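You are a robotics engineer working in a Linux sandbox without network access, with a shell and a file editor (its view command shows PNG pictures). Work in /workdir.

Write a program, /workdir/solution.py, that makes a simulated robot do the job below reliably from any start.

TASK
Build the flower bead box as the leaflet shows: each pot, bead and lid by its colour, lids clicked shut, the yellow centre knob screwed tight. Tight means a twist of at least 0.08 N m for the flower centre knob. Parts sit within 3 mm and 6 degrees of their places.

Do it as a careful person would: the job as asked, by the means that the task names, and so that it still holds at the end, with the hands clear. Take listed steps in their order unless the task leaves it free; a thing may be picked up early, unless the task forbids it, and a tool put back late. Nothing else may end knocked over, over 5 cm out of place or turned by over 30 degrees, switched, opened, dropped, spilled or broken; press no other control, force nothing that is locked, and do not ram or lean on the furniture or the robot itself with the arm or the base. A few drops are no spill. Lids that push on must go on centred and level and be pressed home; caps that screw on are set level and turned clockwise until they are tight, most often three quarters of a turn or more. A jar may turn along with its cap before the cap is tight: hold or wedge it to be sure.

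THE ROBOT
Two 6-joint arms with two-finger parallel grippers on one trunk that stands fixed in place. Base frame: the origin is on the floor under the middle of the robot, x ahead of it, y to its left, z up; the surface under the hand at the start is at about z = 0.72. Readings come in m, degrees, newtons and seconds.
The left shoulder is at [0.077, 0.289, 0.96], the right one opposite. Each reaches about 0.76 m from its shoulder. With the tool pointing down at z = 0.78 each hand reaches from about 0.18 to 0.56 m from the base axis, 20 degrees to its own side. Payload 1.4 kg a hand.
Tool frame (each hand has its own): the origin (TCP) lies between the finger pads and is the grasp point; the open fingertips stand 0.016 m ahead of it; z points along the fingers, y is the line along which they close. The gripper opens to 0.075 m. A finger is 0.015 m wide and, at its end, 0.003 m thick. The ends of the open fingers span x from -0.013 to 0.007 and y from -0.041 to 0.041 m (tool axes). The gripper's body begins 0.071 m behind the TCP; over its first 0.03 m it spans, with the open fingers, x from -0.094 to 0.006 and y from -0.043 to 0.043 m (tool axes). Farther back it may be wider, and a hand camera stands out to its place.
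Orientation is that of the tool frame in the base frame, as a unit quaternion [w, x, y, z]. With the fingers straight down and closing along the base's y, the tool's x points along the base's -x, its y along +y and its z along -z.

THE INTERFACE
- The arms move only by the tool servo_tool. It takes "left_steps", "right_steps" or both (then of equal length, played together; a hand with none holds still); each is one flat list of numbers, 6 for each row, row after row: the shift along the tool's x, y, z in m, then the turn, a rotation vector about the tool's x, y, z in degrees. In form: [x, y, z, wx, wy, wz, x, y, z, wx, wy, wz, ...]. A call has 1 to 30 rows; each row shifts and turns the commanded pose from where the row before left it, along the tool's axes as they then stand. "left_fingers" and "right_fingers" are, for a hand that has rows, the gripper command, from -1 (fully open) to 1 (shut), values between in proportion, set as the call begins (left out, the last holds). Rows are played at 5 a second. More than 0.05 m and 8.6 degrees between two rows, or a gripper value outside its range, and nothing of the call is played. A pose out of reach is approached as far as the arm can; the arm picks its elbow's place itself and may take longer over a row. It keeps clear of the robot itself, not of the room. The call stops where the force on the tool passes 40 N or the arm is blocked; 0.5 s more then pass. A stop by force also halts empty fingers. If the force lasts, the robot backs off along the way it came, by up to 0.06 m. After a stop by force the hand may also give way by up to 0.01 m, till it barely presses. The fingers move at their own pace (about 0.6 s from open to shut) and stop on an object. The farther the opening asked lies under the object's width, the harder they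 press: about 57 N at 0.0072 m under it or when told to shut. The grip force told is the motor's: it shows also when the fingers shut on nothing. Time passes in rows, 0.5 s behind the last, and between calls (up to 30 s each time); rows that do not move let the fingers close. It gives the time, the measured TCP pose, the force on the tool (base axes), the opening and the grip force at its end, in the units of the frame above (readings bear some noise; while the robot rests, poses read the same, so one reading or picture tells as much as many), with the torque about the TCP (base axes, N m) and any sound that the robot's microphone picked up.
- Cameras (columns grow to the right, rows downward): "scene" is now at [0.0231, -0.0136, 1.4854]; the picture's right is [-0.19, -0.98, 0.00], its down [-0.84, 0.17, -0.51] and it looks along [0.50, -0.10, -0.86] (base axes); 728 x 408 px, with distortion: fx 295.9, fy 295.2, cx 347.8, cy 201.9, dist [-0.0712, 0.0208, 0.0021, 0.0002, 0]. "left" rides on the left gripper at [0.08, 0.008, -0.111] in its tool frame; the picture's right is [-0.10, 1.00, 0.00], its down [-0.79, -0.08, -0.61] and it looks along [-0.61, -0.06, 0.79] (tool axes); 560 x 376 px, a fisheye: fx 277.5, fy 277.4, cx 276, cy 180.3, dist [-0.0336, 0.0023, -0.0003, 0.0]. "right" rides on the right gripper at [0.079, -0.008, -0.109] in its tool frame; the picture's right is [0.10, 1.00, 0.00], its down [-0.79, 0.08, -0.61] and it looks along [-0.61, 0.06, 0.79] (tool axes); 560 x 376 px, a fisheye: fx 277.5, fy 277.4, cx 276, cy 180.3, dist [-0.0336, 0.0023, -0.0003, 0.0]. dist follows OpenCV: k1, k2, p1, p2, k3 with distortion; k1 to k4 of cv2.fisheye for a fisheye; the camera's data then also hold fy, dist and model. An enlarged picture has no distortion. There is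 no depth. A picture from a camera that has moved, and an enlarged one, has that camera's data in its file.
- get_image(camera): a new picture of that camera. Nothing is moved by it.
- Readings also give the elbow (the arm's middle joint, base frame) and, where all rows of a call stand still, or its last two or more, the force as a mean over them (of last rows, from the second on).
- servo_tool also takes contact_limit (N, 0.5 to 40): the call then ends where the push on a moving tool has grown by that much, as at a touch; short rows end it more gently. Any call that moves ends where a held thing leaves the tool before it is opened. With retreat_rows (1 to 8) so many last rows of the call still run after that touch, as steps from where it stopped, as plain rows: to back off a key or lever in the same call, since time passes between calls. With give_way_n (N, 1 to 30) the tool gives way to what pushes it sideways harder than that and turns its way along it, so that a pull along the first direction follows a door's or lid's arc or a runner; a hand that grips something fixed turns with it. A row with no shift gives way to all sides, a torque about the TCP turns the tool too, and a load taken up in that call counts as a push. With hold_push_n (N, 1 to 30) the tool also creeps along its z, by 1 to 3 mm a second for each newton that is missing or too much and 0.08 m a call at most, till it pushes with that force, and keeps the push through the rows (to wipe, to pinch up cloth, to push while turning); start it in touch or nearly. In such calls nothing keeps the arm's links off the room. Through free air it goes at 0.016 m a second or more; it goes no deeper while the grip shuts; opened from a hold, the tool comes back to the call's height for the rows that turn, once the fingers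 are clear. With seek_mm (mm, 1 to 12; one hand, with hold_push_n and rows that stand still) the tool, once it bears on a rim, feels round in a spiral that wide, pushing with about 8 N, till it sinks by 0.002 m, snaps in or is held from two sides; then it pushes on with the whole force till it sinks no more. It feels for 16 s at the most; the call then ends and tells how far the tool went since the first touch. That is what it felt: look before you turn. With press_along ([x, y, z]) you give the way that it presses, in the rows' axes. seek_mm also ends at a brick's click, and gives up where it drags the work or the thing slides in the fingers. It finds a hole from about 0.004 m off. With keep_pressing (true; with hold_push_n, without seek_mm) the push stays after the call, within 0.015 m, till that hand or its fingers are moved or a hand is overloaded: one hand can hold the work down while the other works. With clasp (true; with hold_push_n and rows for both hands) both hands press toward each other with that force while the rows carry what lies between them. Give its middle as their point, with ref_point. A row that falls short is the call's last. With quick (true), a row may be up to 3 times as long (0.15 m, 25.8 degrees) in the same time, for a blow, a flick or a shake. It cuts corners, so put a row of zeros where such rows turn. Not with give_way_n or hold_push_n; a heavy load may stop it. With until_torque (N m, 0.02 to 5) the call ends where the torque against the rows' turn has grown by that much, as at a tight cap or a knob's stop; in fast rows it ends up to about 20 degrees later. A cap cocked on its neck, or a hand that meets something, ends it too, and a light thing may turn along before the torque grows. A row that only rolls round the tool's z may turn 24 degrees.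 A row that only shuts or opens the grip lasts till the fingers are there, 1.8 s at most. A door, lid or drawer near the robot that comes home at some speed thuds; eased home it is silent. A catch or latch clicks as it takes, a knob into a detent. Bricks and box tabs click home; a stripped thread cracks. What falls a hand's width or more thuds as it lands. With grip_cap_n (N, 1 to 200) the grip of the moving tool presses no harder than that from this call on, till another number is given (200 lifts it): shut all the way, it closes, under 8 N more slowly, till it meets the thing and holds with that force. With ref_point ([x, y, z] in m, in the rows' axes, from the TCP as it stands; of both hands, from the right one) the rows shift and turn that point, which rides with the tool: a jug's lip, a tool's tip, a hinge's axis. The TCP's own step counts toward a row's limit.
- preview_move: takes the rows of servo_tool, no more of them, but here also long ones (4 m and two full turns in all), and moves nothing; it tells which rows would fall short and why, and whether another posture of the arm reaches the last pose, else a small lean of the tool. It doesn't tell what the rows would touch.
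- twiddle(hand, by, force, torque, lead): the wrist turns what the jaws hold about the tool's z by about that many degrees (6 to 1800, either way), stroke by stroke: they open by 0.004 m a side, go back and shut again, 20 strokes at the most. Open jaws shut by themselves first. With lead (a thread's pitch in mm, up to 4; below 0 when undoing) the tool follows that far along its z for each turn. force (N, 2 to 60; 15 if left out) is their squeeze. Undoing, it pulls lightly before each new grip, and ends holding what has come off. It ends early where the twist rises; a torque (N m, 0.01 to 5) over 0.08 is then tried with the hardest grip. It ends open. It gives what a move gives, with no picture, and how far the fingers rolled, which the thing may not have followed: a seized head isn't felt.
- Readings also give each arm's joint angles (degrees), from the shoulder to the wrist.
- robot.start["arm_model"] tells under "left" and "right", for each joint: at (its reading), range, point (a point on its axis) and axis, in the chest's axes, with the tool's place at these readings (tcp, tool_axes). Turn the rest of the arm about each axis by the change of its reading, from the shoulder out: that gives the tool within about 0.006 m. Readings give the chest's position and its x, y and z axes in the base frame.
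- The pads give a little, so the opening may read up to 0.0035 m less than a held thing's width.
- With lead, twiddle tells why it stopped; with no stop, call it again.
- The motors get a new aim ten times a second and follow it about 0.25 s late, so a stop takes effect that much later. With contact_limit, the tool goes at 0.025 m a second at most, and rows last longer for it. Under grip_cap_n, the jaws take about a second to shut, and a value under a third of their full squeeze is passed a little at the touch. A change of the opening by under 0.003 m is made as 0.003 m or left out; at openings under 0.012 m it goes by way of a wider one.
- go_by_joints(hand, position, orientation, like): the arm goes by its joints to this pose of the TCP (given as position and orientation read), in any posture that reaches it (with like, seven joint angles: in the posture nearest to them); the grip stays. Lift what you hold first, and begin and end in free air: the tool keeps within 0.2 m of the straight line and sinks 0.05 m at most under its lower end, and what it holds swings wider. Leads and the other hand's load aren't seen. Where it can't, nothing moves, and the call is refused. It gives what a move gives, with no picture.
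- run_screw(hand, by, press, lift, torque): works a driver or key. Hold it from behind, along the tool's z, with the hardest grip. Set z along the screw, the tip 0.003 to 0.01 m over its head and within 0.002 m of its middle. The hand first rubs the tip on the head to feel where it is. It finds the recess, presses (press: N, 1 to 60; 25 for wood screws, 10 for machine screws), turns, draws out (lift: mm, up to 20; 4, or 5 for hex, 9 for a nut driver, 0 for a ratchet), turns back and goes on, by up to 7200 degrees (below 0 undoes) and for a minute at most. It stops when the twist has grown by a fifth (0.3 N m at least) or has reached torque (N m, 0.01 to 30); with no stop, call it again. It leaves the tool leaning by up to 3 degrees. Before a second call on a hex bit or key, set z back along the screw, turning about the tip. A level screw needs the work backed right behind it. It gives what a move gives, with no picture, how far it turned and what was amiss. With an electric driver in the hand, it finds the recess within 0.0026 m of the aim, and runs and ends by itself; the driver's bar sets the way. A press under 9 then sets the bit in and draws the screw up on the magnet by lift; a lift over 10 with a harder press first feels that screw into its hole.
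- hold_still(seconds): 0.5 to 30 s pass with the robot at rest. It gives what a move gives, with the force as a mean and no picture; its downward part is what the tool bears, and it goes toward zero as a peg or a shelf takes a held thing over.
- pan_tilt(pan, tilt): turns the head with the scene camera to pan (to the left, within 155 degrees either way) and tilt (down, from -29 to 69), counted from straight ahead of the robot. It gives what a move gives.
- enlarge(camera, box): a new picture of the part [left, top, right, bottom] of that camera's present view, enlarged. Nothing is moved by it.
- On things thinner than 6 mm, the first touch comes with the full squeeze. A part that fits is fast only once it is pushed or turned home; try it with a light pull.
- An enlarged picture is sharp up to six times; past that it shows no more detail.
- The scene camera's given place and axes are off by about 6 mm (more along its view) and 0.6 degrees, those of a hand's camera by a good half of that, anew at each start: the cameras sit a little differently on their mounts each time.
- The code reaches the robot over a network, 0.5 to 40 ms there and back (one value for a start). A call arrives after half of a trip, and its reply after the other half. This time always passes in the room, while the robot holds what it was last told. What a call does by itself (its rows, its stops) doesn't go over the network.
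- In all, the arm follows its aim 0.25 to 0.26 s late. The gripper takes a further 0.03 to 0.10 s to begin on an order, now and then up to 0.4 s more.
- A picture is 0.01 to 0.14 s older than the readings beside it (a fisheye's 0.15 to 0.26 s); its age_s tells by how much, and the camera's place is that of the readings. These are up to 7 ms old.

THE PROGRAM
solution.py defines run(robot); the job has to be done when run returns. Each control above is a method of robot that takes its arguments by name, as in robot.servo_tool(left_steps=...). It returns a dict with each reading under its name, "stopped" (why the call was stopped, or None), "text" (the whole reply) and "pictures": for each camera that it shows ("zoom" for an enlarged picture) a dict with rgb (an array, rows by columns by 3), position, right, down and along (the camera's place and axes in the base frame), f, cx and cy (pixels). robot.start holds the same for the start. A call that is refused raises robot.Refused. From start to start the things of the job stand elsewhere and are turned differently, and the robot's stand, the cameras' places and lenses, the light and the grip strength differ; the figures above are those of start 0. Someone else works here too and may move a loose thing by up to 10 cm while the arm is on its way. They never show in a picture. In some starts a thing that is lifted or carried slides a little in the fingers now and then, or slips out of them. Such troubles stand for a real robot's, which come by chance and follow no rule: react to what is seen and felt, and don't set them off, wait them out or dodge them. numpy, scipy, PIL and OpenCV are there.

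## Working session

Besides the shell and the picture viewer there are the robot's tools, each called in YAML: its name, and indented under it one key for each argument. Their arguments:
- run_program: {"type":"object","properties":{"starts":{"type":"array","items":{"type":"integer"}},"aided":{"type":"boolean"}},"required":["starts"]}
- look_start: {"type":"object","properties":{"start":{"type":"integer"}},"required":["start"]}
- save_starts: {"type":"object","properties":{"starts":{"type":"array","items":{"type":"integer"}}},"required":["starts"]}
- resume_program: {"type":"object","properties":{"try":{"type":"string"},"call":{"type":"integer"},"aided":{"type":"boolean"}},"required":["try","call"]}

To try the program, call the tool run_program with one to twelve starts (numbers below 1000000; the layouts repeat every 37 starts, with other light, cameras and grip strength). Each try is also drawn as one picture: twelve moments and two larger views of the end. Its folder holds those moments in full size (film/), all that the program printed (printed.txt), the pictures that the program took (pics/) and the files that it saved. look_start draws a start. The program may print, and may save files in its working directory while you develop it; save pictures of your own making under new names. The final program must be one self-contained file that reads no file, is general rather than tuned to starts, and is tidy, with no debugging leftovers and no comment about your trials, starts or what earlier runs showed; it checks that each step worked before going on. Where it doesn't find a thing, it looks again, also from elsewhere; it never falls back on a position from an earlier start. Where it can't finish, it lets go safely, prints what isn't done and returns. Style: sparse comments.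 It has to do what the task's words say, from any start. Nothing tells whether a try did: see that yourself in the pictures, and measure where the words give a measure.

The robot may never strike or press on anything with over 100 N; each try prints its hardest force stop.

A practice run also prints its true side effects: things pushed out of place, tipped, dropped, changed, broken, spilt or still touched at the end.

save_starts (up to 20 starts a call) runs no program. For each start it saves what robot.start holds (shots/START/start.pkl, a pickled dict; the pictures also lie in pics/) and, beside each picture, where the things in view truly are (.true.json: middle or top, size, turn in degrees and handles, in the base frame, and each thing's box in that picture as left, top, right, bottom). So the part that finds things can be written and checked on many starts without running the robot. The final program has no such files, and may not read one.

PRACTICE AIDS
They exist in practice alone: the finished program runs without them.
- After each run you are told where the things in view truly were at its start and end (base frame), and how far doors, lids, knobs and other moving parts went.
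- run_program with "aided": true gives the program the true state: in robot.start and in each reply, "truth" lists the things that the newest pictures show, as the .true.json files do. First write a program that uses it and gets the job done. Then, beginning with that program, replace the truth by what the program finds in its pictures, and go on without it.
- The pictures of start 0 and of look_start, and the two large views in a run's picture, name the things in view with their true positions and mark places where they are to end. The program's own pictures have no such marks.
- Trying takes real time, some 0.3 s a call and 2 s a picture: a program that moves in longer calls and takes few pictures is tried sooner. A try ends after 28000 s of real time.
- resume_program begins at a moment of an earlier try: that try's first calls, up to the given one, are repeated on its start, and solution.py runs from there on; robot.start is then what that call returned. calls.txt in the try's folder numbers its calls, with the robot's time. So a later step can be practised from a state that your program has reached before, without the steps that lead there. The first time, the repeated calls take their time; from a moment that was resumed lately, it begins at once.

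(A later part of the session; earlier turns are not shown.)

```bash
cd /workdir && cat src/70*
```

```text
# ---------------------------------------------------------------- looking and handling

SQUEEZE = {"pot": 25, "lid": 200, "bead": 20, "knob": 20, "foot": 45}
SPREAD = {"foot": 1.0, "pot": 2.0, "lid": 3.0, "knob": 3.0}  # how roughly a sighting calibrates
ANY_TILT = (0.02, 0.02, 0.02, 20, 20, 20)
BEAD_POSES = [np.eye(4)] + [turn("z", a) @ turn("y", b) for b in (30, 60, 90) for a in range(0, 360, 20)]


class Worker:
    def __init__(self, robot):
        self.robot = robot
        self.arms = [Arm(robot, "left"), Arm(robot, "right")]
        self.table = Table(robot)
        self.plan = Planner(self.table, self.arms)
        self.foot = self.table.foot

    def park(self, arm):
        spot = tool((0.26, 0.49 * arm.side, 0.97), 43 * arm.side)
        if np.linalg.norm(origin(arm.pose) - origin(spot)) > 0.04:
            arm.travel(spot, 0.86)

    def use(self, arm):
        for other in self.arms:
            if other is not arm:
                self.park(other)

    def survey(self):
        self.use(None)
        pictures = self.table.overview()
        if not self.table.find_foot(pictures):
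            raise Trouble("the foot is not in view")
        found = self.table.find_loose(pictures)
        for part, T in self.table.others(self.foot):
            if part.fitted is None and T[0, 3] > HIDDEN and apart(origin(T), origin(self.foot.pose)) > 0.085:
                part.pose = None
        for part, T in found.items():
            part.put(T, True)

    def scan(self, x, y):
        """Looks for missing parts with a hand camera, as where the plate hides the table."""
        arm = self.arms[int(y < 0)]
        self.use(arm)
        arm.travel(tool((x, y, 0.905), 0, -25 if x < 0.35 else 10), 0.86, gap=OPEN)
        picture = arm.look()
        arm.white = picture.white = picture.grey() if x < 0.35 else arm.white
        for part, T in self.table.find_loose([picture]).items():
            if part.pose is None:
                part.put(T)

    def search(self, part):
        for x, y in itertools.product((0.29, 0.46), (0.13, -0.13, 0.36, -0.36)):
            if part.pose is None:
                self.scan(x, y)
        if part.pose is None:
            raise Trouble("the %s is not to be found" % part)

    def calibrate(self, arm, ways):
        self.use(arm)
        seen = 0
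        for view in self.plan.views(arm, origin(self.foot.pose), ways):
            arm.travel(view, 0.835, gap=OPEN)
            rough = len(arm.sightings) < 3
            picture = self.table.block(arm.look(origin(self.foot.pose), 0.115), self.foot)
            T, quality = picture.locate(self.table.assembly(), self.foot.pose, 0.035 if rough else 0.015,
                                        0.09 if rough else 0.04, (-5, 0, 5) if rough else (-2, 2), 3.5 * rough)
            show("calibration", picture, T, quality)  #D
            if quality > 0.62:
                self.foot.pose = self.learn(arm, self.foot, T)
                seen += 1
        if seen < 2:
            raise Trouble("the %s hand does not see the foot" % arm.hand)

    def learn(self, arm, part, T):
        height = float(self.table.surface(origin(T)))
        if part.kind in SPREAD and (len(arm.sightings) < 3 or abs(T[2, 3] - height) < 6 * MM and tilt_of(T) < 5):
            return arm.learn(T, height, part.mark, part.surveyed, SPREAD[part.kind])
        return T

    def find(self, picture, part, guess, reach, depth):
        """Fits a part near a guess, first as it is expected to stand, then otherwise."""
        shape = self.table.assembly() if part is self.foot else part.shape
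        yaws = {"bead": (0,), "knob": range(0, 36, 6)}.get(part.kind, (-4, 0, 4))
        best = picture.locate(shape, guess, reach, depth, yaws, slack=ANY_TILT)
        if best[1] < 0.8 and part.kind == "bead":
            return better(best, picture.locate(shape, guess, reach, 0.04, slack=ANY_TILT, poses=BEAD_POSES))
        if best[1] < 0.72:
            return better(best, picture.locate(shape, guess, max(reach, 10 * MM), 0.04, (-9, 0, 9), 9, ANY_TILT))
        return best

    def sight(self, arm, part, near=False):
        """Measures a loose part with the hand camera."""
        reach = 5 * MM if near else 18 * MM
        picture = self.table.block(arm.look(origin(part.pose), RADIUS[part.kind] + reach), part)
        T, quality = self.find(picture, part, part.pose, reach, 0.015 if near else 0.04)
        show(str(part), picture, T, quality)  #D
        if quality < 0.62 or picture.share(part.colour, apply(T, part.shape.skin)) < 0.3:
            if part is not self.foot:
                part.pose = None
            raise Trouble("the %s is not where it was" % part)
        if apart(origin(T), origin(part.pose)) > 14 * MM:
            part.put(T)
        part.pose = T if near else self.learn(arm, part, T)

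    def check_grip(self, arm, picture=None):
        """Measures how the part sits in the fingers."""
        part, guess = arm.load, arm.pose @ arm.held
        if arm.gap < 8 * MM:
            raise Trouble("the %s has left the fingers" % part)
        picture = picture or arm.look(origin(guess), RADIUS[part.kind] + 6 * MM)
        T, quality = self.find(picture, part, guess, 4 * MM, 0.012)
        show("held %s" % part, picture, T, quality)  #D
        if quality < 0.55:
            raise Trouble("the %s is not seen in the fingers" % part)
        log("  in hand moved", origin(inv(guess) @ T) * 1e3, rotvec(inv(guess) @ T).round(1), "gap", arm.gap * 1e3)  #D
        arm.held = inv(arm.pose) @ T

    def gauge(self, arm, near=None, turned=2):
        """Measures the foot, and the part held over it, in one picture."""
        near = origin(arm.pose) if near is None else near
        picture = arm.look(0.6 * near + 0.4 * origin(self.foot.pose), 72 * MM)
        if arm.load:
            self.check_grip(arm, picture)
            picture.blockers += [b @ inv(arm.pose @ arm.held) for b in arm.load.shape.bodies]
        shape = self.table.assembly()
        T, quality = picture.locate(shape, self.foot.pose, 8 * MM, 0.015, range(-turned, 3, 2))
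        if quality < 0.65:
            T, quality = better((T, quality), picture.locate(shape, self.foot.pose, 25 * MM, 0.03, range(-30, 16, 3)))
        show("foot", picture, T, quality)  #D
        if quality < 0.55:
            raise Trouble("the foot is not where it was")
        self.foot.pose = T
        return picture

    def floor(self, arm):
        """The least height of the tool on its way."""
        if not arm.load:
            return CARRY + 0.025
        return CARRY + arm.pose[2, 3] - apply(arm.pose @ arm.held, arm.load.shape.corners)[:, 2].min()

    def pick(self, arm, part, grip):
        """Takes the part up; gives False if it lies otherwise than the grip was planned for."""
        stance, planned = part.stance, part.frame
        grips, step = GRIPS[stance], REPEAT[stance]

        def frame():
            yaw = (yaw_of(part.frame) - yaw_of(planned) + step / 2) % step - step / 2
            return placed(planned @ turn("z", yaw), origin(part.pose))

        self.use(arm)
        arm.travel(raised(planned @ grips.poses[grip], 0.05), self.floor(arm), gap=grips.gap[grip])
        self.sight(arm, part)
        if part.stance != stance or apart(origin(frame()), origin(planned)) > 0.015 \
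                or abs(yaw_of(inv(planned) @ frame())) > 20:
            return False
        goal = frame() @ grips.poses[grip]
        arm.move(raised(goal, 0.028))
        arm.settle(raised(goal, 0.028), within=3 * MM, tilt=2, tries=3)
        arm.move(raised(goal, 5 * MM), 0.01)
        arm.settle(raised(goal, 4 * MM), within=2.5 * MM, tilt=2, tries=3)
        self.sight(arm, part, True)
        arm.settle(frame() @ grips.poses[grip], within=1.2 * MM, tilt=1.5, tries=6)
        arm.held, arm.grip, arm.stance = inv(arm.pose) @ part.pose, grips.poses[grip], stance
        arm.held[1, 3] = inv(arm.grip)[1, 3]
        arm.shut(SQUEEZE[part.kind])
        part.put(part.pose)
        if abs(arm.gap - grips.width[grip]) > 5 * MM:
            raise Trouble("the fingers did not close on the %s" % part)
        arm.load = part
        arm.move(raised(arm.pose, 0.022), 0.008)
        self.check_grip(arm)
        return True

    def release(self, arm, by=12 * MM):
        arm.load.put(arm.pose @ arm.held)
        arm.load = None
        arm.set_gap(arm.gap + by)
        arm.move(raised(arm.pose, 0.04), 0.01)

    def carrying(self, arm, target):
        """The tool pose that puts the held part at a pose; a round part may be turned."""
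        if arm.stance == "lying":
            return target @ arm.grip @ shift(*origin(inv(arm.grip)) - origin(arm.held))
        if arm.stance in ("bead", "knob"):
            held = arm.held @ turn("x", 180 * ((arm.grip @ arm.held)[2, 2] < 0))
            return target @ turn("z", yaw_of(arm.grip) - yaw_of(inv(held))) @ inv(held)
        return target @ inv(arm.held)

    def set_down(self, arm, target):
        arm.travel(raised(self.carrying(arm, target), 0.03), self.floor(arm), 0.025)
        self.check_grip(arm)
        goal, point = self.carrying(arm, target), origin(arm.held)
        arm.move(raised(goal, 7 * MM), 0.008)
        arm.settle(raised(goal, 4 * MM), point, 3 * MM, 1.0, 1.2 * MM, 5)
        for height in (1 * MM, -2 * MM, -4 * MM):
            if not arm.settle(raised(goal, height), point, 5 * MM, 3.0, 1.0 * MM, 2):
                break
        above = (apply(arm.pose, point) - apply(goal, point))[2]
        log("  down", above * 1e3)  #D
        if above > 7 * MM:
            raise Trouble("something lies where the %s was to go" % arm.load)
        arm.play([arm.q])
        self.release(arm)

    def put_away(self, arm):
        """Sets what the hand holds on a free spot."""
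        part = arm.load
        targets = self.plan.spots_for(part, 30)
        cost = self.plan.effort(arm, self.carrying(arm, targets), hand_points(arm.gap + 12 * MM), [part])
        if not np.isfinite(cost.min()):
            raise Trouble("no room for the %s" % part)
        self.set_down(arm, targets[cost.argmin()])

    def bring(self, part, goals, fine):
        """Takes a part, by way of a free spot if need be; gives the arm that holds it and its goal."""
        for _ in range(8):
            self.search(part)
            lying = part.stance == "lying" and fine
            if lying:  # tipped most of the way, a bead falls on its flat end
                wanted = raised(self.plan.spots_for(part, 30), 0.5 * MM)
                wanted = np.vstack([wanted @ turn("y", a) for a in (-TIP_UP, TIP_UP)])
            else:
                wanted = goals()
            arm, grip, target, final = self.plan.route(part, wanted, fine and not lying)
            if self.pick(arm, part, grip):
                if final and not lying:
                    return arm, target
                self.set_down(arm, target)
        raise Trouble("the %s does not come within reach" % part)

    def recover(self):
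        """Frees both hands and looks at the table anew."""
        for arm in self.arms:
            if arm.load and arm.gap < 8 * MM:
                arm.load.pose, arm.load = None if arm.load is not self.foot else arm.load.pose, None
            if not arm.load and arm.pose[2, 3] < CARRY + 0.02:
                arm.set_gap(max(arm.gap + 5 * MM, 24 * MM))
            arm.regain()
            if arm.pose[2, 3] < CARRY + 0.02:
                arm.move(raised(arm.pose, 0.035), 0.01)
            if arm.load:
                self.put_away(arm)
        self.survey()
```

```bash
cd /workdir && cat src/80*; ls src; cat dbg.py drv3.py drv4.py lib.py lg.sh
```

```text
# ---------------------------------------------------------------- the leaflet's steps

# Heights above a part's place: where it first meets the foot, how far it is lowered, and how far it must get.
ENTRY = {"pot": (6.5, 0.5, 4.5), "bead": (19.0, 12.0, 15.0), "lid": (5.8, 2.5, 4.6), "knob": (9.0, 6.0, 8.4)}
TWIST = 0.14  # N m beyond the wrist's own friction; 0.08 is tight


class Job(Worker):
    def prepare(self):
        self.survey()
        for arm in self.arms:
            if len(arm.sightings) < 4:
                self.scan(0.29, 0.13 * arm.side)
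                if not arm.find_fingertips():
                    raise Trouble("the fingertips are not seen")
                self.calibrate(arm, ((0, 10), (45, 15), (90, 0), (0, 30), (-45, 5), (-85, 10)))

    def place_foot(self):
        """Stands the foot where both hands reach all its seats, clear of the mat's edge."""
        table = self.table
        x = min(0.335, table.front - 0.098) if table.front > 0.385 else table.front + 0.068

        def in_the_way(y):
            return [p for p, T in table.others(self.foot) if apart(origin(T), (x, y)) < 0.112 + RADIUS[p.kind]]

        y = min(np.arange(-0.03, 0.031, 0.01), key=lambda y: len(in_the_way(y)) + 20 * abs(y))
        self.plan.site = site = shift(x, y, table.surface((x, y)))
        for part in in_the_way(y):
            self.set_down(*self.bring(part, lambda: self.plan.spots_for(part, 30), False))
        yaws = 72 * np.floor(yaw_of(self.foot.pose) / 72) + np.array([0, 72])
        if apart(origin(self.foot.pose), (x, y)) > 0.012:
            self.set_down(*self.bring(self.foot, lambda: site @ turn("z", yaws), False))
        self.survey()
        if apart(origin(self.foot.pose), (x, y)) > 0.025:
            raise Trouble("the foot does not stand in its place")
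        self.plan.site = None
        for arm in self.arms[::-1]:
            self.calibrate(arm, ((80, 0), (0, -10), (-80, 0)))

    def home(self, part):
        """A part's place in the foot's frame."""
        if part.kind == "knob":
            return HOME["knob"]
        pot = self.table.parts["pot", part.colour]
        return SEATS[part.colour] if part is pot else pot.fitted @ HOME[part.kind]

    def measure(self, picture, part, home):
        """The part's pose in the picture relative to its place, and how well it fits there."""
        T, quality = picture.locate(part.shape, self.foot.pose @ home, 3 * MM, 0.012, self.turns(part))
        show("fitted %s" % part, picture, T, quality)  #D
        return inv(self.foot.pose @ home) @ T, quality

    def turns(self, part):
        return {"bead": (0,), "knob": range(0, 36, 6)}.get(part.kind, (-2, 2))

    def line_up(self, arm, spun, height):
        """Brings the held part to hang just over its place; gives the tool's pose with the part in place."""
        part = arm.load
        pot = self.table.parts.get(("pot", part.colour))

        def goal(above):
            return self.carrying(arm, raised(self.foot.pose @ self.home(part), above) @ turn("z", spun))

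        def look():
            picture = self.gauge(arm)
            if part.kind in ("bead", "lid"):
                off, quality = self.measure(picture, pot, SEATS[part.colour])
                if quality > 0.85 and seated(pot, off):
                    pot.fitted = SEATS[part.colour] @ level(off) @ shift(z=-off[2, 3])
            return apply(arm.held, [0, 0, 0]) - inv(arm.pose)[:3, 2] * REST[part.kind]

        arm.travel(goal(height + 0.02), self.floor(arm), 0.025)
        point = look()
        arm.move(goal(height + 5 * MM), 0.008)
        for _ in range(6):
            arm.settle(goal(height), point, 0.5 * MM, 1.2, 1.0 * MM, 8)
            point = look()
            miss = apply(goal(height), point) - apply(arm.pose, point)
            log("  miss", miss * 1e3, rotvec(goal(0) @ inv(arm.pose)).round(1))  #D
            if np.hypot(*miss[:2]) < 0.75 * MM and abs(miss[2]) < 2 * MM and tilt_of(goal(0) @ inv(arm.pose)) < 2:
                return goal(0), point
        raise Trouble("the %s does not line up" % part)

    def insert(self, arm, spun):
        """Lowers the held part into its place in short steps, keeping in line."""
        part = arm.load
        entry, end, needed = np.array(ENTRY[part.kind]) * MM
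        for _ in range(3):
            goal, point = self.line_up(arm, spun, entry + 2.5 * MM)
            friction = arm.stick.copy()
            for height in np.linspace(entry, end, int((entry - end) / (2.5 * MM)) + 2):
                arm.settle(raised(goal, height), point, 0.7 * MM, 2.0, 1.0 * MM, 3)
                if (apply(arm.pose, point) - apply(goal, point))[2] > height + 3 * MM:
                    break
            if (apply(arm.pose, point) - apply(goal, point))[2] > needed - MM:
                arm.push(3)
            arm.stick = friction
            self.gauge(arm)
            off = origin(inv(self.foot.pose @ self.home(part)) @ arm.pose @ arm.held)
            log("  sunk", off * 1e3, "by arm", (apply(arm.pose, point) - apply(goal, point)) * 1e3)  #D
            if off[2] < needed and np.hypot(*off[:2]) < 3 * MM:
                return
            arm.move(raised(arm.pose, 0.02), 0.008)
        raise Trouble("the %s does not go in" % part)

    def press(self, arm):
        """Pushes the held lid down, harder and harder, until it snaps in."""
        try:
            for force in range(10, 35, 3):
                arm.push(force)
                log("  press", force, arm.reply[arm.hand + "_wrist_force"], origin(inv(self.foot.pose @ self.home(arm.load)) @ arm.pose @ arm.held) * 1e3)  #D
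                if "snap" in arm.reply["text"] or "click" in arm.reply["text"]:
                    break
            arm.play([arm.q] * 2)
        except Trouble:
            arm.set_gap(arm.gap + 12 * MM)
            arm.regain()

    def inspect(self, arm, part):
        """Checks from up to three sides that the part sits in its place."""
        home = self.home(part)
        place = origin(self.foot.pose @ home)
        for view in [None] + self.plan.views(arm, place + [0, 0, 0.02], ((0, -20), (70, -10), (-70, -10)), 0.15)[:2]:
            if view is not None:
                arm.travel(view, CARRY + 0.025, gap=OPEN)
            picture = self.gauge(arm, place)
            off, quality = self.measure(picture, part, home)
            log("FITTED", part, quality, (origin(off) * 1e3).round(2), rotvec(off).round(1))  #D
            if quality > 0.55 and seated(part, off):
                part.fitted = home @ level(off) @ shift(z=-off[2, 3])
                return
        T, quality = self.find(picture, part, self.foot.pose @ home, 18 * MM, 0.04)
        part.pose = T if quality > 0.55 else None
        raise Trouble("the %s does not sit in its place" % part)

    def fit(self, part):
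        spins = np.arange(0, 360, 15) if part.kind == "bead" else np.zeros(1)
        arm, target = self.bring(part, lambda: self.foot.pose @ self.home(part) @ turn("z", spins), True)
        self.insert(arm, yaw_of(inv(self.foot.pose @ self.home(part)) @ target))
        if part.kind == "lid":
            self.press(arm)
        self.release(arm, 4.5 * MM if part.kind == "bead" else 12 * MM)
        self.inspect(arm, part)

    def start_knob(self):
        """Sets the knob on the stud and gives it a first turn."""
        knob = self.table.knob
        arm, _ = self.bring(knob, lambda: self.foot.pose @ HOME["knob"] @ turn("z", np.arange(0, 360, 12)), True)
        first, last = self.plan.sweep(arm, origin(self.foot.pose @ HOME["knob"]))
        self.insert(arm, first - 10 - yaw_of(self.foot.pose) - yaw_of(arm.grip) + yaw_of(KNOB_GRIP))
        knob.fitted, arm.load = inv(self.foot.pose) @ arm.pose @ arm.held, None
        arm.follow(self.arc(arm, first - 10, last), 0.035, push=3)

    def arc(self, arm, start, end, above=0.0):
        centre = origin(self.foot.pose @ shift(z=self.table.knob.fitted[2, 3] + above))
        return arm.joints(shift(*centre) @ turn("z", np.linspace(start, end, int(abs(start - end) / 3) + 2)) @ KNOB_GRIP)

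    def regrip(self, arm, first):
        """Opens, turns the hand back, measures the knob and takes it again; gives the hand's yaw."""
        knob = self.table.knob
        if apart(origin(arm.pose), origin(self.foot.pose)) < 0.01 and arm.pose[2, 3] < self.foot.pose[2, 3] + 0.075:
            arm.play([arm.q], 52 * MM)
            now = first - (first - yaw_of(arm.pose @ inv(KNOB_GRIP)) + 30) % 360 + 30
            arm.follow(np.vstack([arm.q, self.arc(arm, now, first - 15, 4 * MM)]), 0.038)
        else:
            self.use(arm)
            arm.travel(arm.true(self.arc(arm, first - 15, first - 15, 0.03)[0]), CARRY + 0.04, gap=52 * MM)
        picture = self.gauge(arm, turned=20)
        on_axis = shift(z=knob.fitted[2, 3])
        off, quality = self.measure(picture, knob, on_axis)
        log("KNOB", quality, origin(on_axis @ off) * 1e3, tilt_of(off), yaw_of(self.foot.pose))  #D
        if quality < 0.55 or apart(origin(off), (0, 0)) > 3 * MM or tilt_of(off) > 4:
            knob.fitted, knob.pose = None, self.foot.pose @ on_axis @ off
            raise Trouble("the knob does not sit on the stud")
        knob.fitted = on_axis @ shift(z=off[2, 3]) @ turn("z", yaw_of(off))
        yaw = first - (first - yaw_of(self.foot.pose @ knob.fitted)) % 36
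        goal = arm.true(self.arc(arm, yaw, yaw)[0])
        arm.move(raised(goal, 1.5 * MM), 0.03)
        arm.settle(raised(goal, MM), within=1.6 * MM, tilt=2, tries=5)
        arm.shut(SQUEEZE["knob"])
        if abs(arm.gap - 30.5 * MM) > 4 * MM:
            raise Trouble("the fingers did not close on the knob")
        return yaw

    def screw_knob(self):
        """Turns the knob down stroke by stroke. Lightly pressed, the foot slips before the thread is harmed."""
        knob = self.table.knob
        if knob.fitted is None:
            self.start_knob()
        centre = origin(self.foot.pose @ HOME["knob"])
        arm = min(self.arms, key=lambda arm: apart(origin(arm.pose), centre) + 0.01 * (arm.side + 1))
        first, last = self.plan.sweep(arm, centre)
        idle, heights, push = [0.06], [], 3
        for _ in range(30):
            heading = yaw_of(self.foot.pose)
            yaw = self.regrip(arm, first)
            heights.append(knob.fitted[2, 3] - HOME["knob"][2, 3])
            low = heights[-1] < 1.3 * MM
            if wrap(heading - yaw_of(self.foot.pose)) > 8:
                push = min(push + 3, 12)
            if not low and len(heights) > 4 and heights[-5] - heights[-1] < 0.6 * MM:
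                knob.fitted, knob.pose = None, self.foot.pose @ knob.fitted
                raise Trouble("the thread does not take")
            stops = np.linspace(yaw, last, int((yaw - last) / (15 if low else 100)) + 2)
            for start, end in zip(stops, stops[1:]):
                arm.follow(self.arc(arm, start, end), 0.038, push=push)
                twist = arm.reply[arm.hand + "_moment"][2]
                log("  turn", arm.q[5].round(), (arm.aim - arm.q)[5].round(2), twist, arm.reply[arm.hand + "_wrist_force"])  #D
                if twist - np.median(idle) > TWIST and arm.aim[5] != arm.q[5]:
                    break
                idle += [twist] * (not low)
            else:
                continue
            if low:
                arm.play([arm.q] * 2, 52 * MM)
                arm.move(raised(arm.pose, 0.03), 0.01)
                return self.inspect(arm, knob)
        raise Trouble("the knob does not get tight")

    def persist(self, step, *args):
        for attempt in range(5):
            try:
                if attempt:
                    self.recover()
                return step(*args)
            except Trouble as trouble:
                print("Trouble:", trouble)
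                log("TROUBLE", trouble)  #D
                last = trouble
        raise last

    def let_go(self):
        """Leaves nothing in the hands and draws them back."""
        for arm in self.arms:
            for action in (arm.regain, lambda: arm.load and self.put_away(arm),
                           lambda: arm.set_gap(arm.gap + 12 * MM), lambda: self.park(arm)):
                try:
                    action()
                except (Trouble, self.robot.Refused):
                    pass

    def steps(self):
        parts = [self.table.parts[kind, colour] for kind in ("pot", "bead", "lid") for colour in COLOURS]
        return ([("finding the parts", self.prepare), ("the foot", self.place_foot)]
                + [("the %s" % part, self.fit, part) for part in parts] + [("the knob", self.screw_knob)])


def seated(part, off):
    """Whether a pose, relative to the part's place, counts as in place."""
    aside, height, tilt, yaw = apart(origin(off), (0, 0)) / MM, abs(off[2, 3]) / MM, tilt_of(off), abs(yaw_of(off))
    if part.kind == "bead":
        return aside < 2.8 and height < 3 and min(tilt, 180 - tilt) < 15
    return aside < 2.6 and height < (1.2 if part.kind == "lid" else 2) and tilt < 2.5 and (yaw < 5 or part.kind == "knob")


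def run(robot):
    job = Job(robot)
    steps = job.steps()
    try:
        while steps:
            job.persist(*steps[0][1:])
            steps.pop(0)
        print("The box is built.")
    except (Trouble, robot.Refused) as trouble:
        print("Stopped: %s. Not done: %s." % (trouble, ", ".join(step[0] for step in steps)))
    finally:
        job.let_go()
10_geom.py
20_shapes.py
30_picture.py
40_arm.py
50_scene.py
60_plan.py
70_job.py
80_steps.py
import pickle, time
np.set_printoptions(precision=4, suppress=True, linewidth=200)
KEEP = []; TAU = []
CLOCK = [0.0]
def log(*a):
    print('%.0f' % CLOCK[0], *[round(float(x), 3) if isinstance(x, (float, np.floating)) else x for x in a], file=open('log.txt', 'a'))
def keep_picture(arm, data, picture):
    KEEP.append(1); picture.n = len(KEEP)
    d = {k: v for k, v in data.items() if k != 'rgb'}; d['png'] = cv2.imencode('.png', data['rgb'])[1]
    d.update(pose=picture.pose, white=picture.white, blockers=picture.blockers)
    if arm: d.update(tool=arm.pose, gap=arm.gap, q=arm.q, hand=arm.hand, truth=arm.reply.get('truth'))
    pickle.dump(d, open('p%03d.pkl' % picture.n, 'wb'))
def note_reply(arm):
    CLOCK[0] = arm.reply['time_s']
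    if arm.aim is not None and not arm.reply['stopped']:
        near = arm.forward(arm.q + np.vstack([np.zeros(6), np.eye(6) * 0.01]))
        J = np.c_[origin(near[1:]) - origin(near[0]), np.radians(rotvec(near[1:] @ inv(near[0])))] / np.radians(0.01)
        w = np.r_[arm.reply[arm.hand + '_wrist_force'], arm.reply[arm.hand + '_moment']]
        TAU.append((arm.hand, CLOCK[0], arm.aim - arm.q, J @ w, w, arm.q)); pickle.dump(TAU[-1], open('tau.pkl', 'ab'))
    extra = [l for l in arm.reply['text'].split('\n') if not l.startswith(("left_", "right_", "time_s", "chest", "head", "truth", "stops so"))]
    if extra: log('   REPLY', ' | '.join(extra)[:300])
def show(tag, picture, T, quality):
    log('  see', tag, 'p%d' % picture.n, 'q', quality, (origin(T) * 1e3).round(1), 'yaw', round(float(yaw_of(T)), 1), 'tilt', round(float(tilt_of(T)), 1))
    pickle.dump((tag, picture.n, T, quality), open('fits.pkl', 'ab'))
import traceback, os
class Counted:
    def __init__(s, robot): s.r = robot; s.n = 0; s.start = robot.start; s.Refused = robot.Refused
    def __getattr__(s, name):
        f = getattr(s.r, name)
        def g(**k):
            s.n += 1
            return f(**k)
        return g
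def checkpoint(job, tag):
    skip = ('load', 'robot', 'parts', 'foot', 'knob', 'shape', 'lens', 'arms', 'table', 'plan')
    own = lambda o: {k: v for k, v in vars(o).items() if k not in skip}
    pickle.dump(dict(job=own(job), site=job.plan.site, loads=[a.load and (a.load.kind, a.load.colour) for a in job.arms], arms=[own(a) for a in job.arms], table=own(job.table), parts={k: own(p) for k, p in job.table.parts.items()},
                     lens=vars(job.table.lens), start=job.robot.start, n=job.robot.n, mark=next(Table.marks)), open('ck_%s.pkl' % tag, 'wb'))
    log('CHECKPOINT', tag, 'call', job.robot.n)
def restore(robot, path):
    d = pickle.load(open(path, 'rb')); robot.start = d['start']; robot.n = d['n']; job = Job(robot); vars(job).update(d['job']); vars(job.table).update(d['table'])
    job.table.lens = Picture.__new__(Picture); vars(job.table.lens).update(d['lens']); Table.marks = itertools.count(d['mark'])
    for a, v in zip(job.arms, d['arms']): vars(a).update(v)
    for k, v in d['parts'].items(): vars(job.table.parts[k]).update(v)
    for a, k in zip(job.arms, d.get('loads', [None] * 2)): a.load = k and job.table.parts[k]
    job.plan.site = d.get('site')
    return job

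RESUME = None
def run(robot):
    robot = Counted(robot)
    job = restore(robot, RESUME) if RESUME else Job(robot)
    steps = job.steps()
    if RESUME:
        tag = RESUME.split('ck_')[1][:-4]
        steps = steps[[s[0].replace(' ', '') for s in steps].index(tag) + 1:]
    t0 = time.time()
    try:
        while steps:
            log('STEP', steps[0][0], 'real', round(time.time() - t0), 'cpu', round(time.process_time()))
            job.persist(*steps[0][1:])
            checkpoint(job, steps.pop(0)[0].replace(' ', ''))
        print("The box is built.")
    except (Trouble, robot.Refused) as trouble:
        print("Stopped: %s. Not done: %s." % (trouble, steps[0][0]))
    except Exception:
        print(traceback.format_exc()[-900:]); log(traceback.format_exc())
    finally:
        job.let_go()

def run(robot):
    robot = Counted(robot)
    job = Job(robot)
    steps = job.steps()[:2]
    t0 = time.time()
    try:
        while steps and time.time() - t0 < 3000:
            log('STEP', steps[0][0], 'real', round(time.time() - t0), 'cpu', round(time.process_time()))
            job.persist(*steps[0][1:])
            tag = steps.pop(0)[0].replace(' ', '')
            checkpoint(job, tag)
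            if tag == 'thefoot':
                P = job.table.parts
                tr = robot.start['truth']; tr = tr['things'] if isinstance(tr, dict) else tr
                odd = [t['centre'] for t in tr if 'bead' in t['name'] and 30 < t['tilt'] < 150]
                near = lambda c: any(apart(origin(P['bead', c].pose), o) < 0.015 for o in odd)
                cs = sorted(COLOURS, key=lambda c: -(P['bead', c].pose is None or near(c)) - np.random.rand() * 0.5)[:2]
                steps = [s for s in job.steps()[2:] if s[0].split()[1] in cs + ['knob']]
        print("The box is built." if not steps else "time")
    except (Trouble, robot.Refused) as trouble:
        print("Stopped: %s. Not done: %s." % (trouble, steps[0][0]))
    except Exception:
        print(traceback.format_exc()[-900:]); log(traceback.format_exc())
    finally:
        log('END real', round(time.time() - t0), 'cpu', round(time.process_time()))
        job.let_go()
import glob,pickle,sys,time,os
from PIL import Image
import numpy as np
np.set_printoptions(precision=4,suppress=True,linewidth=200)
for _f in sorted(glob.glob('/workdir/src/*.py')): exec(compile(open(_f).read(),_f,'exec'))
def log(*a): print(*a)
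def draw(C,shape,T,s=2,im=None,col=(255,255,0)):
    if im is None: im=cv2.resize(C.rgb,None,fx=s,fy=s,interpolation=cv2.INTER_CUBIC)
    for u in C.project(apply(T,C.edges(shape,T)[:,:3])): cv2.circle(im,(int((u[0]+0.5)*s*4-2),int((u[1]+0.5)*s*4-2)),4,col,-1,cv2.LINE_AA,2)
    return im
def save(ims,cols=None,out='/workdir/m.png',w=None):
    if w: ims=[cv2.resize(i,(w,int(w*i.shape[0]/i.shape[1])),interpolation=cv2.INTER_AREA) for i in ims]
    cols=cols or len(ims); h=max(i.shape[0] for i in ims); w=max(i.shape[1] for i in ims)
    W=np.zeros((h*((len(ims)+cols-1)//cols),w*cols,3),np.uint8)
    for k,i in enumerate(ims): W[k//cols*h:k//cols*h+i.shape[0],k%cols*w:k%cols*w+i.shape[1]]=i
    Image.fromarray(W).save(out)
def shapefit(make,x0,free,pics,Ts,slack=(0.02,0.02,0.02,10,10,10),rounds=6,reach=1.5e-3):
    """alternates pose fits and a joint linearised step on shape parameters (edge counts may vary)"""
    x=np.array(x0,float); Ts=list(Ts); T0=list(Ts)
    for it in range(rounds):
        sh=make(x); H=np.eye(len(free))*0.3; g=np.zeros(len(free)); qs=[]; rs=[]
        for i,C in enumerate(pics):
            Ts[i],q=C.fit(sh,Ts[i],reach if it<rounds-2 else reach/4,slack,T0[i]); qs.append(q)
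            E,uv,n,w=C.last; T=Ts[i]; P=apply(T,E[:,:3]); now=C.project(P); r=((uv-now)*n).sum(1); rs.append(np.sqrt((w*r*r).sum()/w.sum()))
            G=np.stack([((C.project(P+1e-5*d)-now)*n).sum(1)*1e5 for d in np.eye(3)],1); J=np.c_[G,np.cross(P-origin(T),G)]
            eye=apply(inv(T),C.eye); A=sh.edges(eye); idx=[np.argmin(np.abs(A-e).sum(1)) for e in E]; S=[]
            for k in free:
                y=x.copy(); y[k]+=1e-4; B=make(y).edges(eye); S.append((((B-A)[idx,:3]@T[:3,:3].T)*G).sum(1)/1e-4 if len(A)==len(B) else 0*r)
            S=np.array(S).T; JJ=(J.T*w)@J+np.diag(1/np.r_[slack[:3],np.radians(slack[3:])]**2); JS=(J.T*w)@S
            H+=(S.T*w)@S-JS.T@np.linalg.solve(JJ,JS); g+=S.T@(w*r)-JS.T@np.linalg.solve(JJ,J.T@(w*r))*0
        x[free]+=np.linalg.solve(H,g)
    print('x',x.round(2),'sd',np.sqrt(np.diag(np.linalg.inv(H))).round(2),'q',np.round(qs,2),'rms',np.round(rs,2))
    return x,Ts
#!/bin/bash
# lg.sh RUN FROM TO [extra filter]
awk -v a=${2:-0} -v b=${3:-99999} '$1>=a && $1<=b' runs/$1*/log.txt | grep -v -E "${4:-settle|nudge|learn|in hand|see }|drift|stops so far: [0-9]+, the hardest at [0-9]+ N$|CHECKPOINT" | cut -c1-170
```

```bash
cd /workdir && ls runs | tail -12; for r in runs/021*; do echo $r; grep -E "TROUBLE|STEP the knob" $r/log.txt | cut -c1-120; done 2>/dev/null | head -70; nproc
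```

```text
018_start1
019_start1
020_start1
021_start0
021_start15
021_start16
021_start2
021_start3
021_start6
021_start7
021_start9
022_start6
runs/021_start0
319 TROUBLE the purple bead is not where it was
349 TROUBLE stopped in row 3 (left hand): the force on the tool passed its limit at 40 N (the readings are from after th
365 TROUBLE the purple bead is not where it was
541 TROUBLE the blue bead does not sit in its place
546 TROUBLE no way to bring the blue bead
546 TROUBLE no way to bring the blue bead
546 TROUBLE no way to bring the blue bead
546 TROUBLE no way to bring the blue bead
runs/021_start15
141 TROUBLE stopped in row 7 (left hand): the held thing left the tool; the commanded pose is now the measured one
696 STEP the knob real 1063 cpu 57
runs/021_start16
416 TROUBLE out of reach
419 TROUBLE no room for the orange bead
419 TROUBLE no room for the orange bead
419 TROUBLE no room for the orange bead
419 TROUBLE no room for the orange bead
runs/021_start2
74 TROUBLE the right hand does not see the foot
143 TROUBLE the right hand does not see the foot
189 TROUBLE the right hand does not see the foot
234 TROUBLE the right hand does not see the foot
280 TROUBLE the right hand does not see the foot
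runs/021_start3
39 TROUBLE no clear way for the left arm
39 TROUBLE no clear way for the left arm
39 TROUBLE no clear way for the left arm
39 TROUBLE no clear way for the left arm
39 TROUBLE no clear way for the left arm
runs/021_start6
286 TROUBLE the teal pot does not line up
306 TROUBLE something lies where the teal pot was to go
321 TROUBLE something lies where the teal pot was to go
336 TROUBLE something lies where the teal pot was to go
352 TROUBLE something lies where the teal pot was to go
runs/021_start7
33 TROUBLE no clear way for the left arm
441 TROUBLE the red bead does not sit in its place
446 TROUBLE no way to bring the red bead
446 TROUBLE no way to bring the red bead
446 TROUBLE no way to bring the red bead
446 TROUBLE no way to bring the red bead
runs/021_start9
103 TROUBLE the blue pot is not where it was
714 STEP the knob real 1216 cpu 63
2
```

```bash
cd /workdir && ./lg.sh 021_start15 696 2000 "settle|nudge|learn|in hand|see " | cut -c1-110 | tail -62; echo; ./lg.sh 021_start9 714 2000 "settle|nudge|learn|in hand|see " | cut -c1-110 | tail -50
```

```text
696 route yellow knob 0.0 right grip 36.0 0.0 [0.3011 0.0022 0.7634] 73.428 True
729   miss [ 0.0351  0.0691 -0.0704] [ 0.2  0.6 -0.1]
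733   sunk [-0.1212  1.1528  6.7705] by arm [0.1551 0.1851 6.4911]
750 KNOB 0.892 [ 0.0811  1.102  47.9242] 1.267 -69.711
759   turn -31.0 0.9 0.04 [-1.2, -2.9, 5.0]
763   turn 35.0 0.87 0.05 [3.0, 1.0, 6.2]
766   turn 105.0 0.78 0.03 [1.1, -0.2, 5.3]
775 KNOB 0.868 [ 0.3158  0.6066 46.7289] 0.663 -70.271
786   turn -31.0 1.11 0.04 [-1.2, -3.1, 4.3]
790   turn 35.0 0.81 0.08 [2.2, 0.7, 4.6]
793   turn 105.0 0.66 0.08 [0.8, -1.7, 4.2]
802 KNOB 0.878 [ 0.3438  0.5481 46.0322] 0.603 -70.327
811   turn -31.0 0.99 0.07 [-2.8, -6.1, 4.6]
814   turn 35.0 0.65 0.07 [-0.1, -0.6, 5.2]
818   turn 105.0 0.56 0.09 [1.0, -1.8, 5.6]
827 KNOB 0.893 [ 0.438   0.4539 45.3763] 0.414 -70.303
836   turn -31.0 1.15 0.1 [-1.6, -3.7, 4.2]
840   turn 35.0 0.67 0.07 [1.8, 1.0, 5.5]
844   turn 105.0 0.63 0.07 [1.6, -1.1, 5.0]
853 KNOB 0.907 [ 0.0239  0.9688 44.6706] 0.948 -70.158
863   turn 13.0 0.74 0.08 [0.4, -1.1, 4.2]
867   turn 105.0 0.8 0.1 [3.1, 1.1, 4.7]
876 KNOB 0.896 [ 0.3703  0.5101 44.0523] 0.705 -70.346
885   turn -34.0 0.99 0.06 [0.2, -0.3, 4.7]
889   turn 34.0 0.64 0.01 [1.6, 0.6, 5.5]
892   turn 105.0 0.94 0.07 [3.1, -0.7, 4.8]
901 KNOB 0.861 [ 0.3364  0.6107 43.4156] 0.692 -70.302
912   turn -27.0 1.14 0.07 [-1.3, -3.7, 3.9]
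916   turn 37.0 0.69 0.07 [1.4, 0.0, 4.0]
919   turn 105.0 0.73 0.07 [1.3, -0.1, 4.4]
928 KNOB 0.897 [ 0.5241  0.4683 42.9182] 0.47 -70.3
938   turn 14.0 0.98 0.08 [0.3, -0.7, 4.3]
942   turn 105.0 1.16 0.08 [3.2, 1.4, 5.1]
951 KNOB 0.887 [ 0.454   0.638  42.3305] 0.608 -70.255
958   turn -76.0 0.88 0.06 [1.0, -2.2, 3.9]
959   turn -62.0 1.27 0.08 [0.8, 0.1, 4.0]
961   turn -48.0 1.45 0.1 [-0.6, -4.9, 2.9]
963   turn -34.0 1.07 0.09 [-0.9, -3.0, 3.8]
965   turn -20.0 1.05 0.12 [-0.7, -2.2, 3.2]
966   turn -7.0 0.9 0.1 [-1.2, -3.0, 3.6]
968   turn 6.0 1.02 0.08 [-0.4, -0.7, 4.2]
970   turn 20.0 0.84 0.13 [2.8, 1.2, 4.0]
972   turn 33.0 0.91 0.09 [1.4, 0.1, 5.5]
974   turn 47.0 0.7 0.05 [2.9, 1.5, 4.9]
976   turn 61.0 0.56 0.09 [4.0, 2.1, 5.6]
977   turn 76.0 0.61 0.05 [1.4, 0.9, 4.2]
979   turn 90.0 0.64 0.07 [2.1, 0.9, 5.5]
981   turn 105.0 0.99 0.08 [2.9, 1.4, 6.0]
990 KNOB 0.887 [ 0.5011  0.4628 41.7295] 0.602 -70.273
1001   turn -76.0 0.96 0.12 [0.3, -0.5, 3.9]
1003   turn -62.0 1.24 0.08 [-0.1, -1.0, 4.8]
1005   turn -48.0 1.1 0.09 [-0.5, -2.1, 4.1]
1006   turn -34.0 1.03 0.05 [0.3, -0.1, 4.4]
1008   turn -21.0 1.26 0.07 [-2.5, -3.5, 3.2]
1010   turn -7.0 0.88 0.09 [-0.4, -2.4, 4.1]
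1012   turn 6.0 1.03 0.1 [0.1, -1.0, 4.0]
1014   turn 20.0 0.96 0.11 [3.8, 2.2, 5.3]
1015   turn 33.0 1.04 0.06 [2.4, 1.4, 5.3]
1017   turn 47.0 0.95 0.08 [0.2, -0.2, 3.8]
1019   turn 61.0 1.28 0.23 [3.7, 1.2, 4.9]
1022 FITTED yellow knob 0.85 [-0.65 -0.21  0.03] [-0.2 -0.1 19.5]
1022 END real 1665 cpu 66

827 KNOB 0.91 [ 0.8006 -0.999  45.7368] 0.417 1.203
837   turn -33.0 1.13 0.1 [1.4, 0.7, 3.6]
841   turn 35.0 0.89 0.07 [5.7, 4.1, 3.9]
844   turn 106.0 0.91 0.09 [4.8, 2.6, 4.1]
853 KNOB 0.906 [ 0.7292 -0.8767 45.0672] 0.597 1.209
863   turn 11.0 0.91 0.05 [-1.7, -1.7, 1.8]
867   turn 106.0 0.54 0.06 [-0.8, -0.7, 2.1]
876 KNOB 0.906 [ 0.7581 -0.9152 44.4346] 0.468 1.166
886   turn 14.0 0.77 0.04 [-1.1, -1.7, 1.9]
890   turn 106.0 0.82 0.02 [0.7, 0.3, 3.0]
900 KNOB 0.921 [ 0.6684 -0.8612 43.8453] 0.347 1.262
913   turn 14.0 0.96 0.1 [3.2, 2.4, 3.1]
917   turn 106.0 1.1 0.08 [-1.0, -1.0, 2.5]
925 KNOB 0.895 [ 0.7255 -0.9058 43.2938] 0.351 1.332
937   turn -33.0 0.78 0.07 [-3.4, -3.7, 2.9]
941   turn 34.0 0.85 0.07 [5.6, 3.4, 2.4]
944   turn 106.0 0.56 0.05 [3.4, 2.0, 2.7]
953 KNOB 0.916 [ 0.6895 -0.8819 42.5929] 0.329 1.357
966   turn 15.0 0.79 0.07 [-2.0, -2.4, 1.1]
970   turn 106.0 0.9 0.05 [-0.1, -0.5, 2.5]
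979 KNOB 0.915 [ 0.6941 -0.8593 41.9854] 0.356 1.32
986   turn -86.0 1.04 0.06 [-2.7, -3.1, 1.4]
988   turn -72.0 0.98 0.11 [-2.1, -2.6, 2.5]
989   turn -58.0 1.13 0.08 [0.4, 0.0, 2.5]
991   turn -44.0 0.98 0.09 [-3.3, -4.1, 1.7]
993   turn -31.0 0.94 0.05 [5.3, 4.1, 3.5]
995   turn -18.0 0.93 0.1 [-1.4, -1.9, 1.4]
996   turn -4.0 0.93 0.07 [-5.2, -5.1, 1.0]
998   turn 9.0 0.84 0.04 [0.2, 0.6, 2.0]
1000   turn 22.0 0.64 0.07 [-2.0, -2.1, 2.7]
1002   turn 36.0 0.68 0.05 [4.7, 3.3, 2.6]
1003   turn 49.0 0.67 0.05 [1.8, 0.7, 1.5]
1005   turn 63.0 0.67 0.05 [5.0, 1.4, 2.7]
1006   turn 77.0 0.6 0.03 [1.9, 0.1, 1.5]
1008   turn 91.0 0.79 0.07 [4.3, 3.1, 2.5]
1010   turn 106.0 0.95 0.06 [1.2, 0.6, 2.5]
1018 KNOB 0.922 [ 0.6918 -0.8421 41.3125] 0.347 1.267
1028   turn -58.0 1.09 0.05 [-1.3, -2.2, 1.5]
1029   turn -44.0 0.91 0.05 [2.6, 1.6, 1.5]
1031   turn -31.0 1.03 0.08 [-0.1, -0.8, 2.8]
1033   turn -17.0 0.93 0.06 [-1.1, -1.2, 2.4]
1034   turn -4.0 1.0 0.07 [1.1, 0.7, 1.9]
1036   turn 9.0 0.9 0.08 [4.7, 2.8, 3.0]
1038   turn 23.0 0.66 0.05 [2.7, 0.6, 2.9]
1040   turn 36.0 0.73 0.08 [6.3, 4.6, 3.4]
1041   turn 49.0 0.73 0.09 [2.5, 0.8, 3.0]
1043   turn 63.0 1.2 0.14 [2.6, 0.6, 2.0]
1045   turn 75.0 2.44 0.36 [3.8, 0.6, 2.8]
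1048 FITTED yellow knob 0.902 [-0.68  0.45  0.35] [-0.   0.3 29.6]
1048 END real 2127 cpu 72
```

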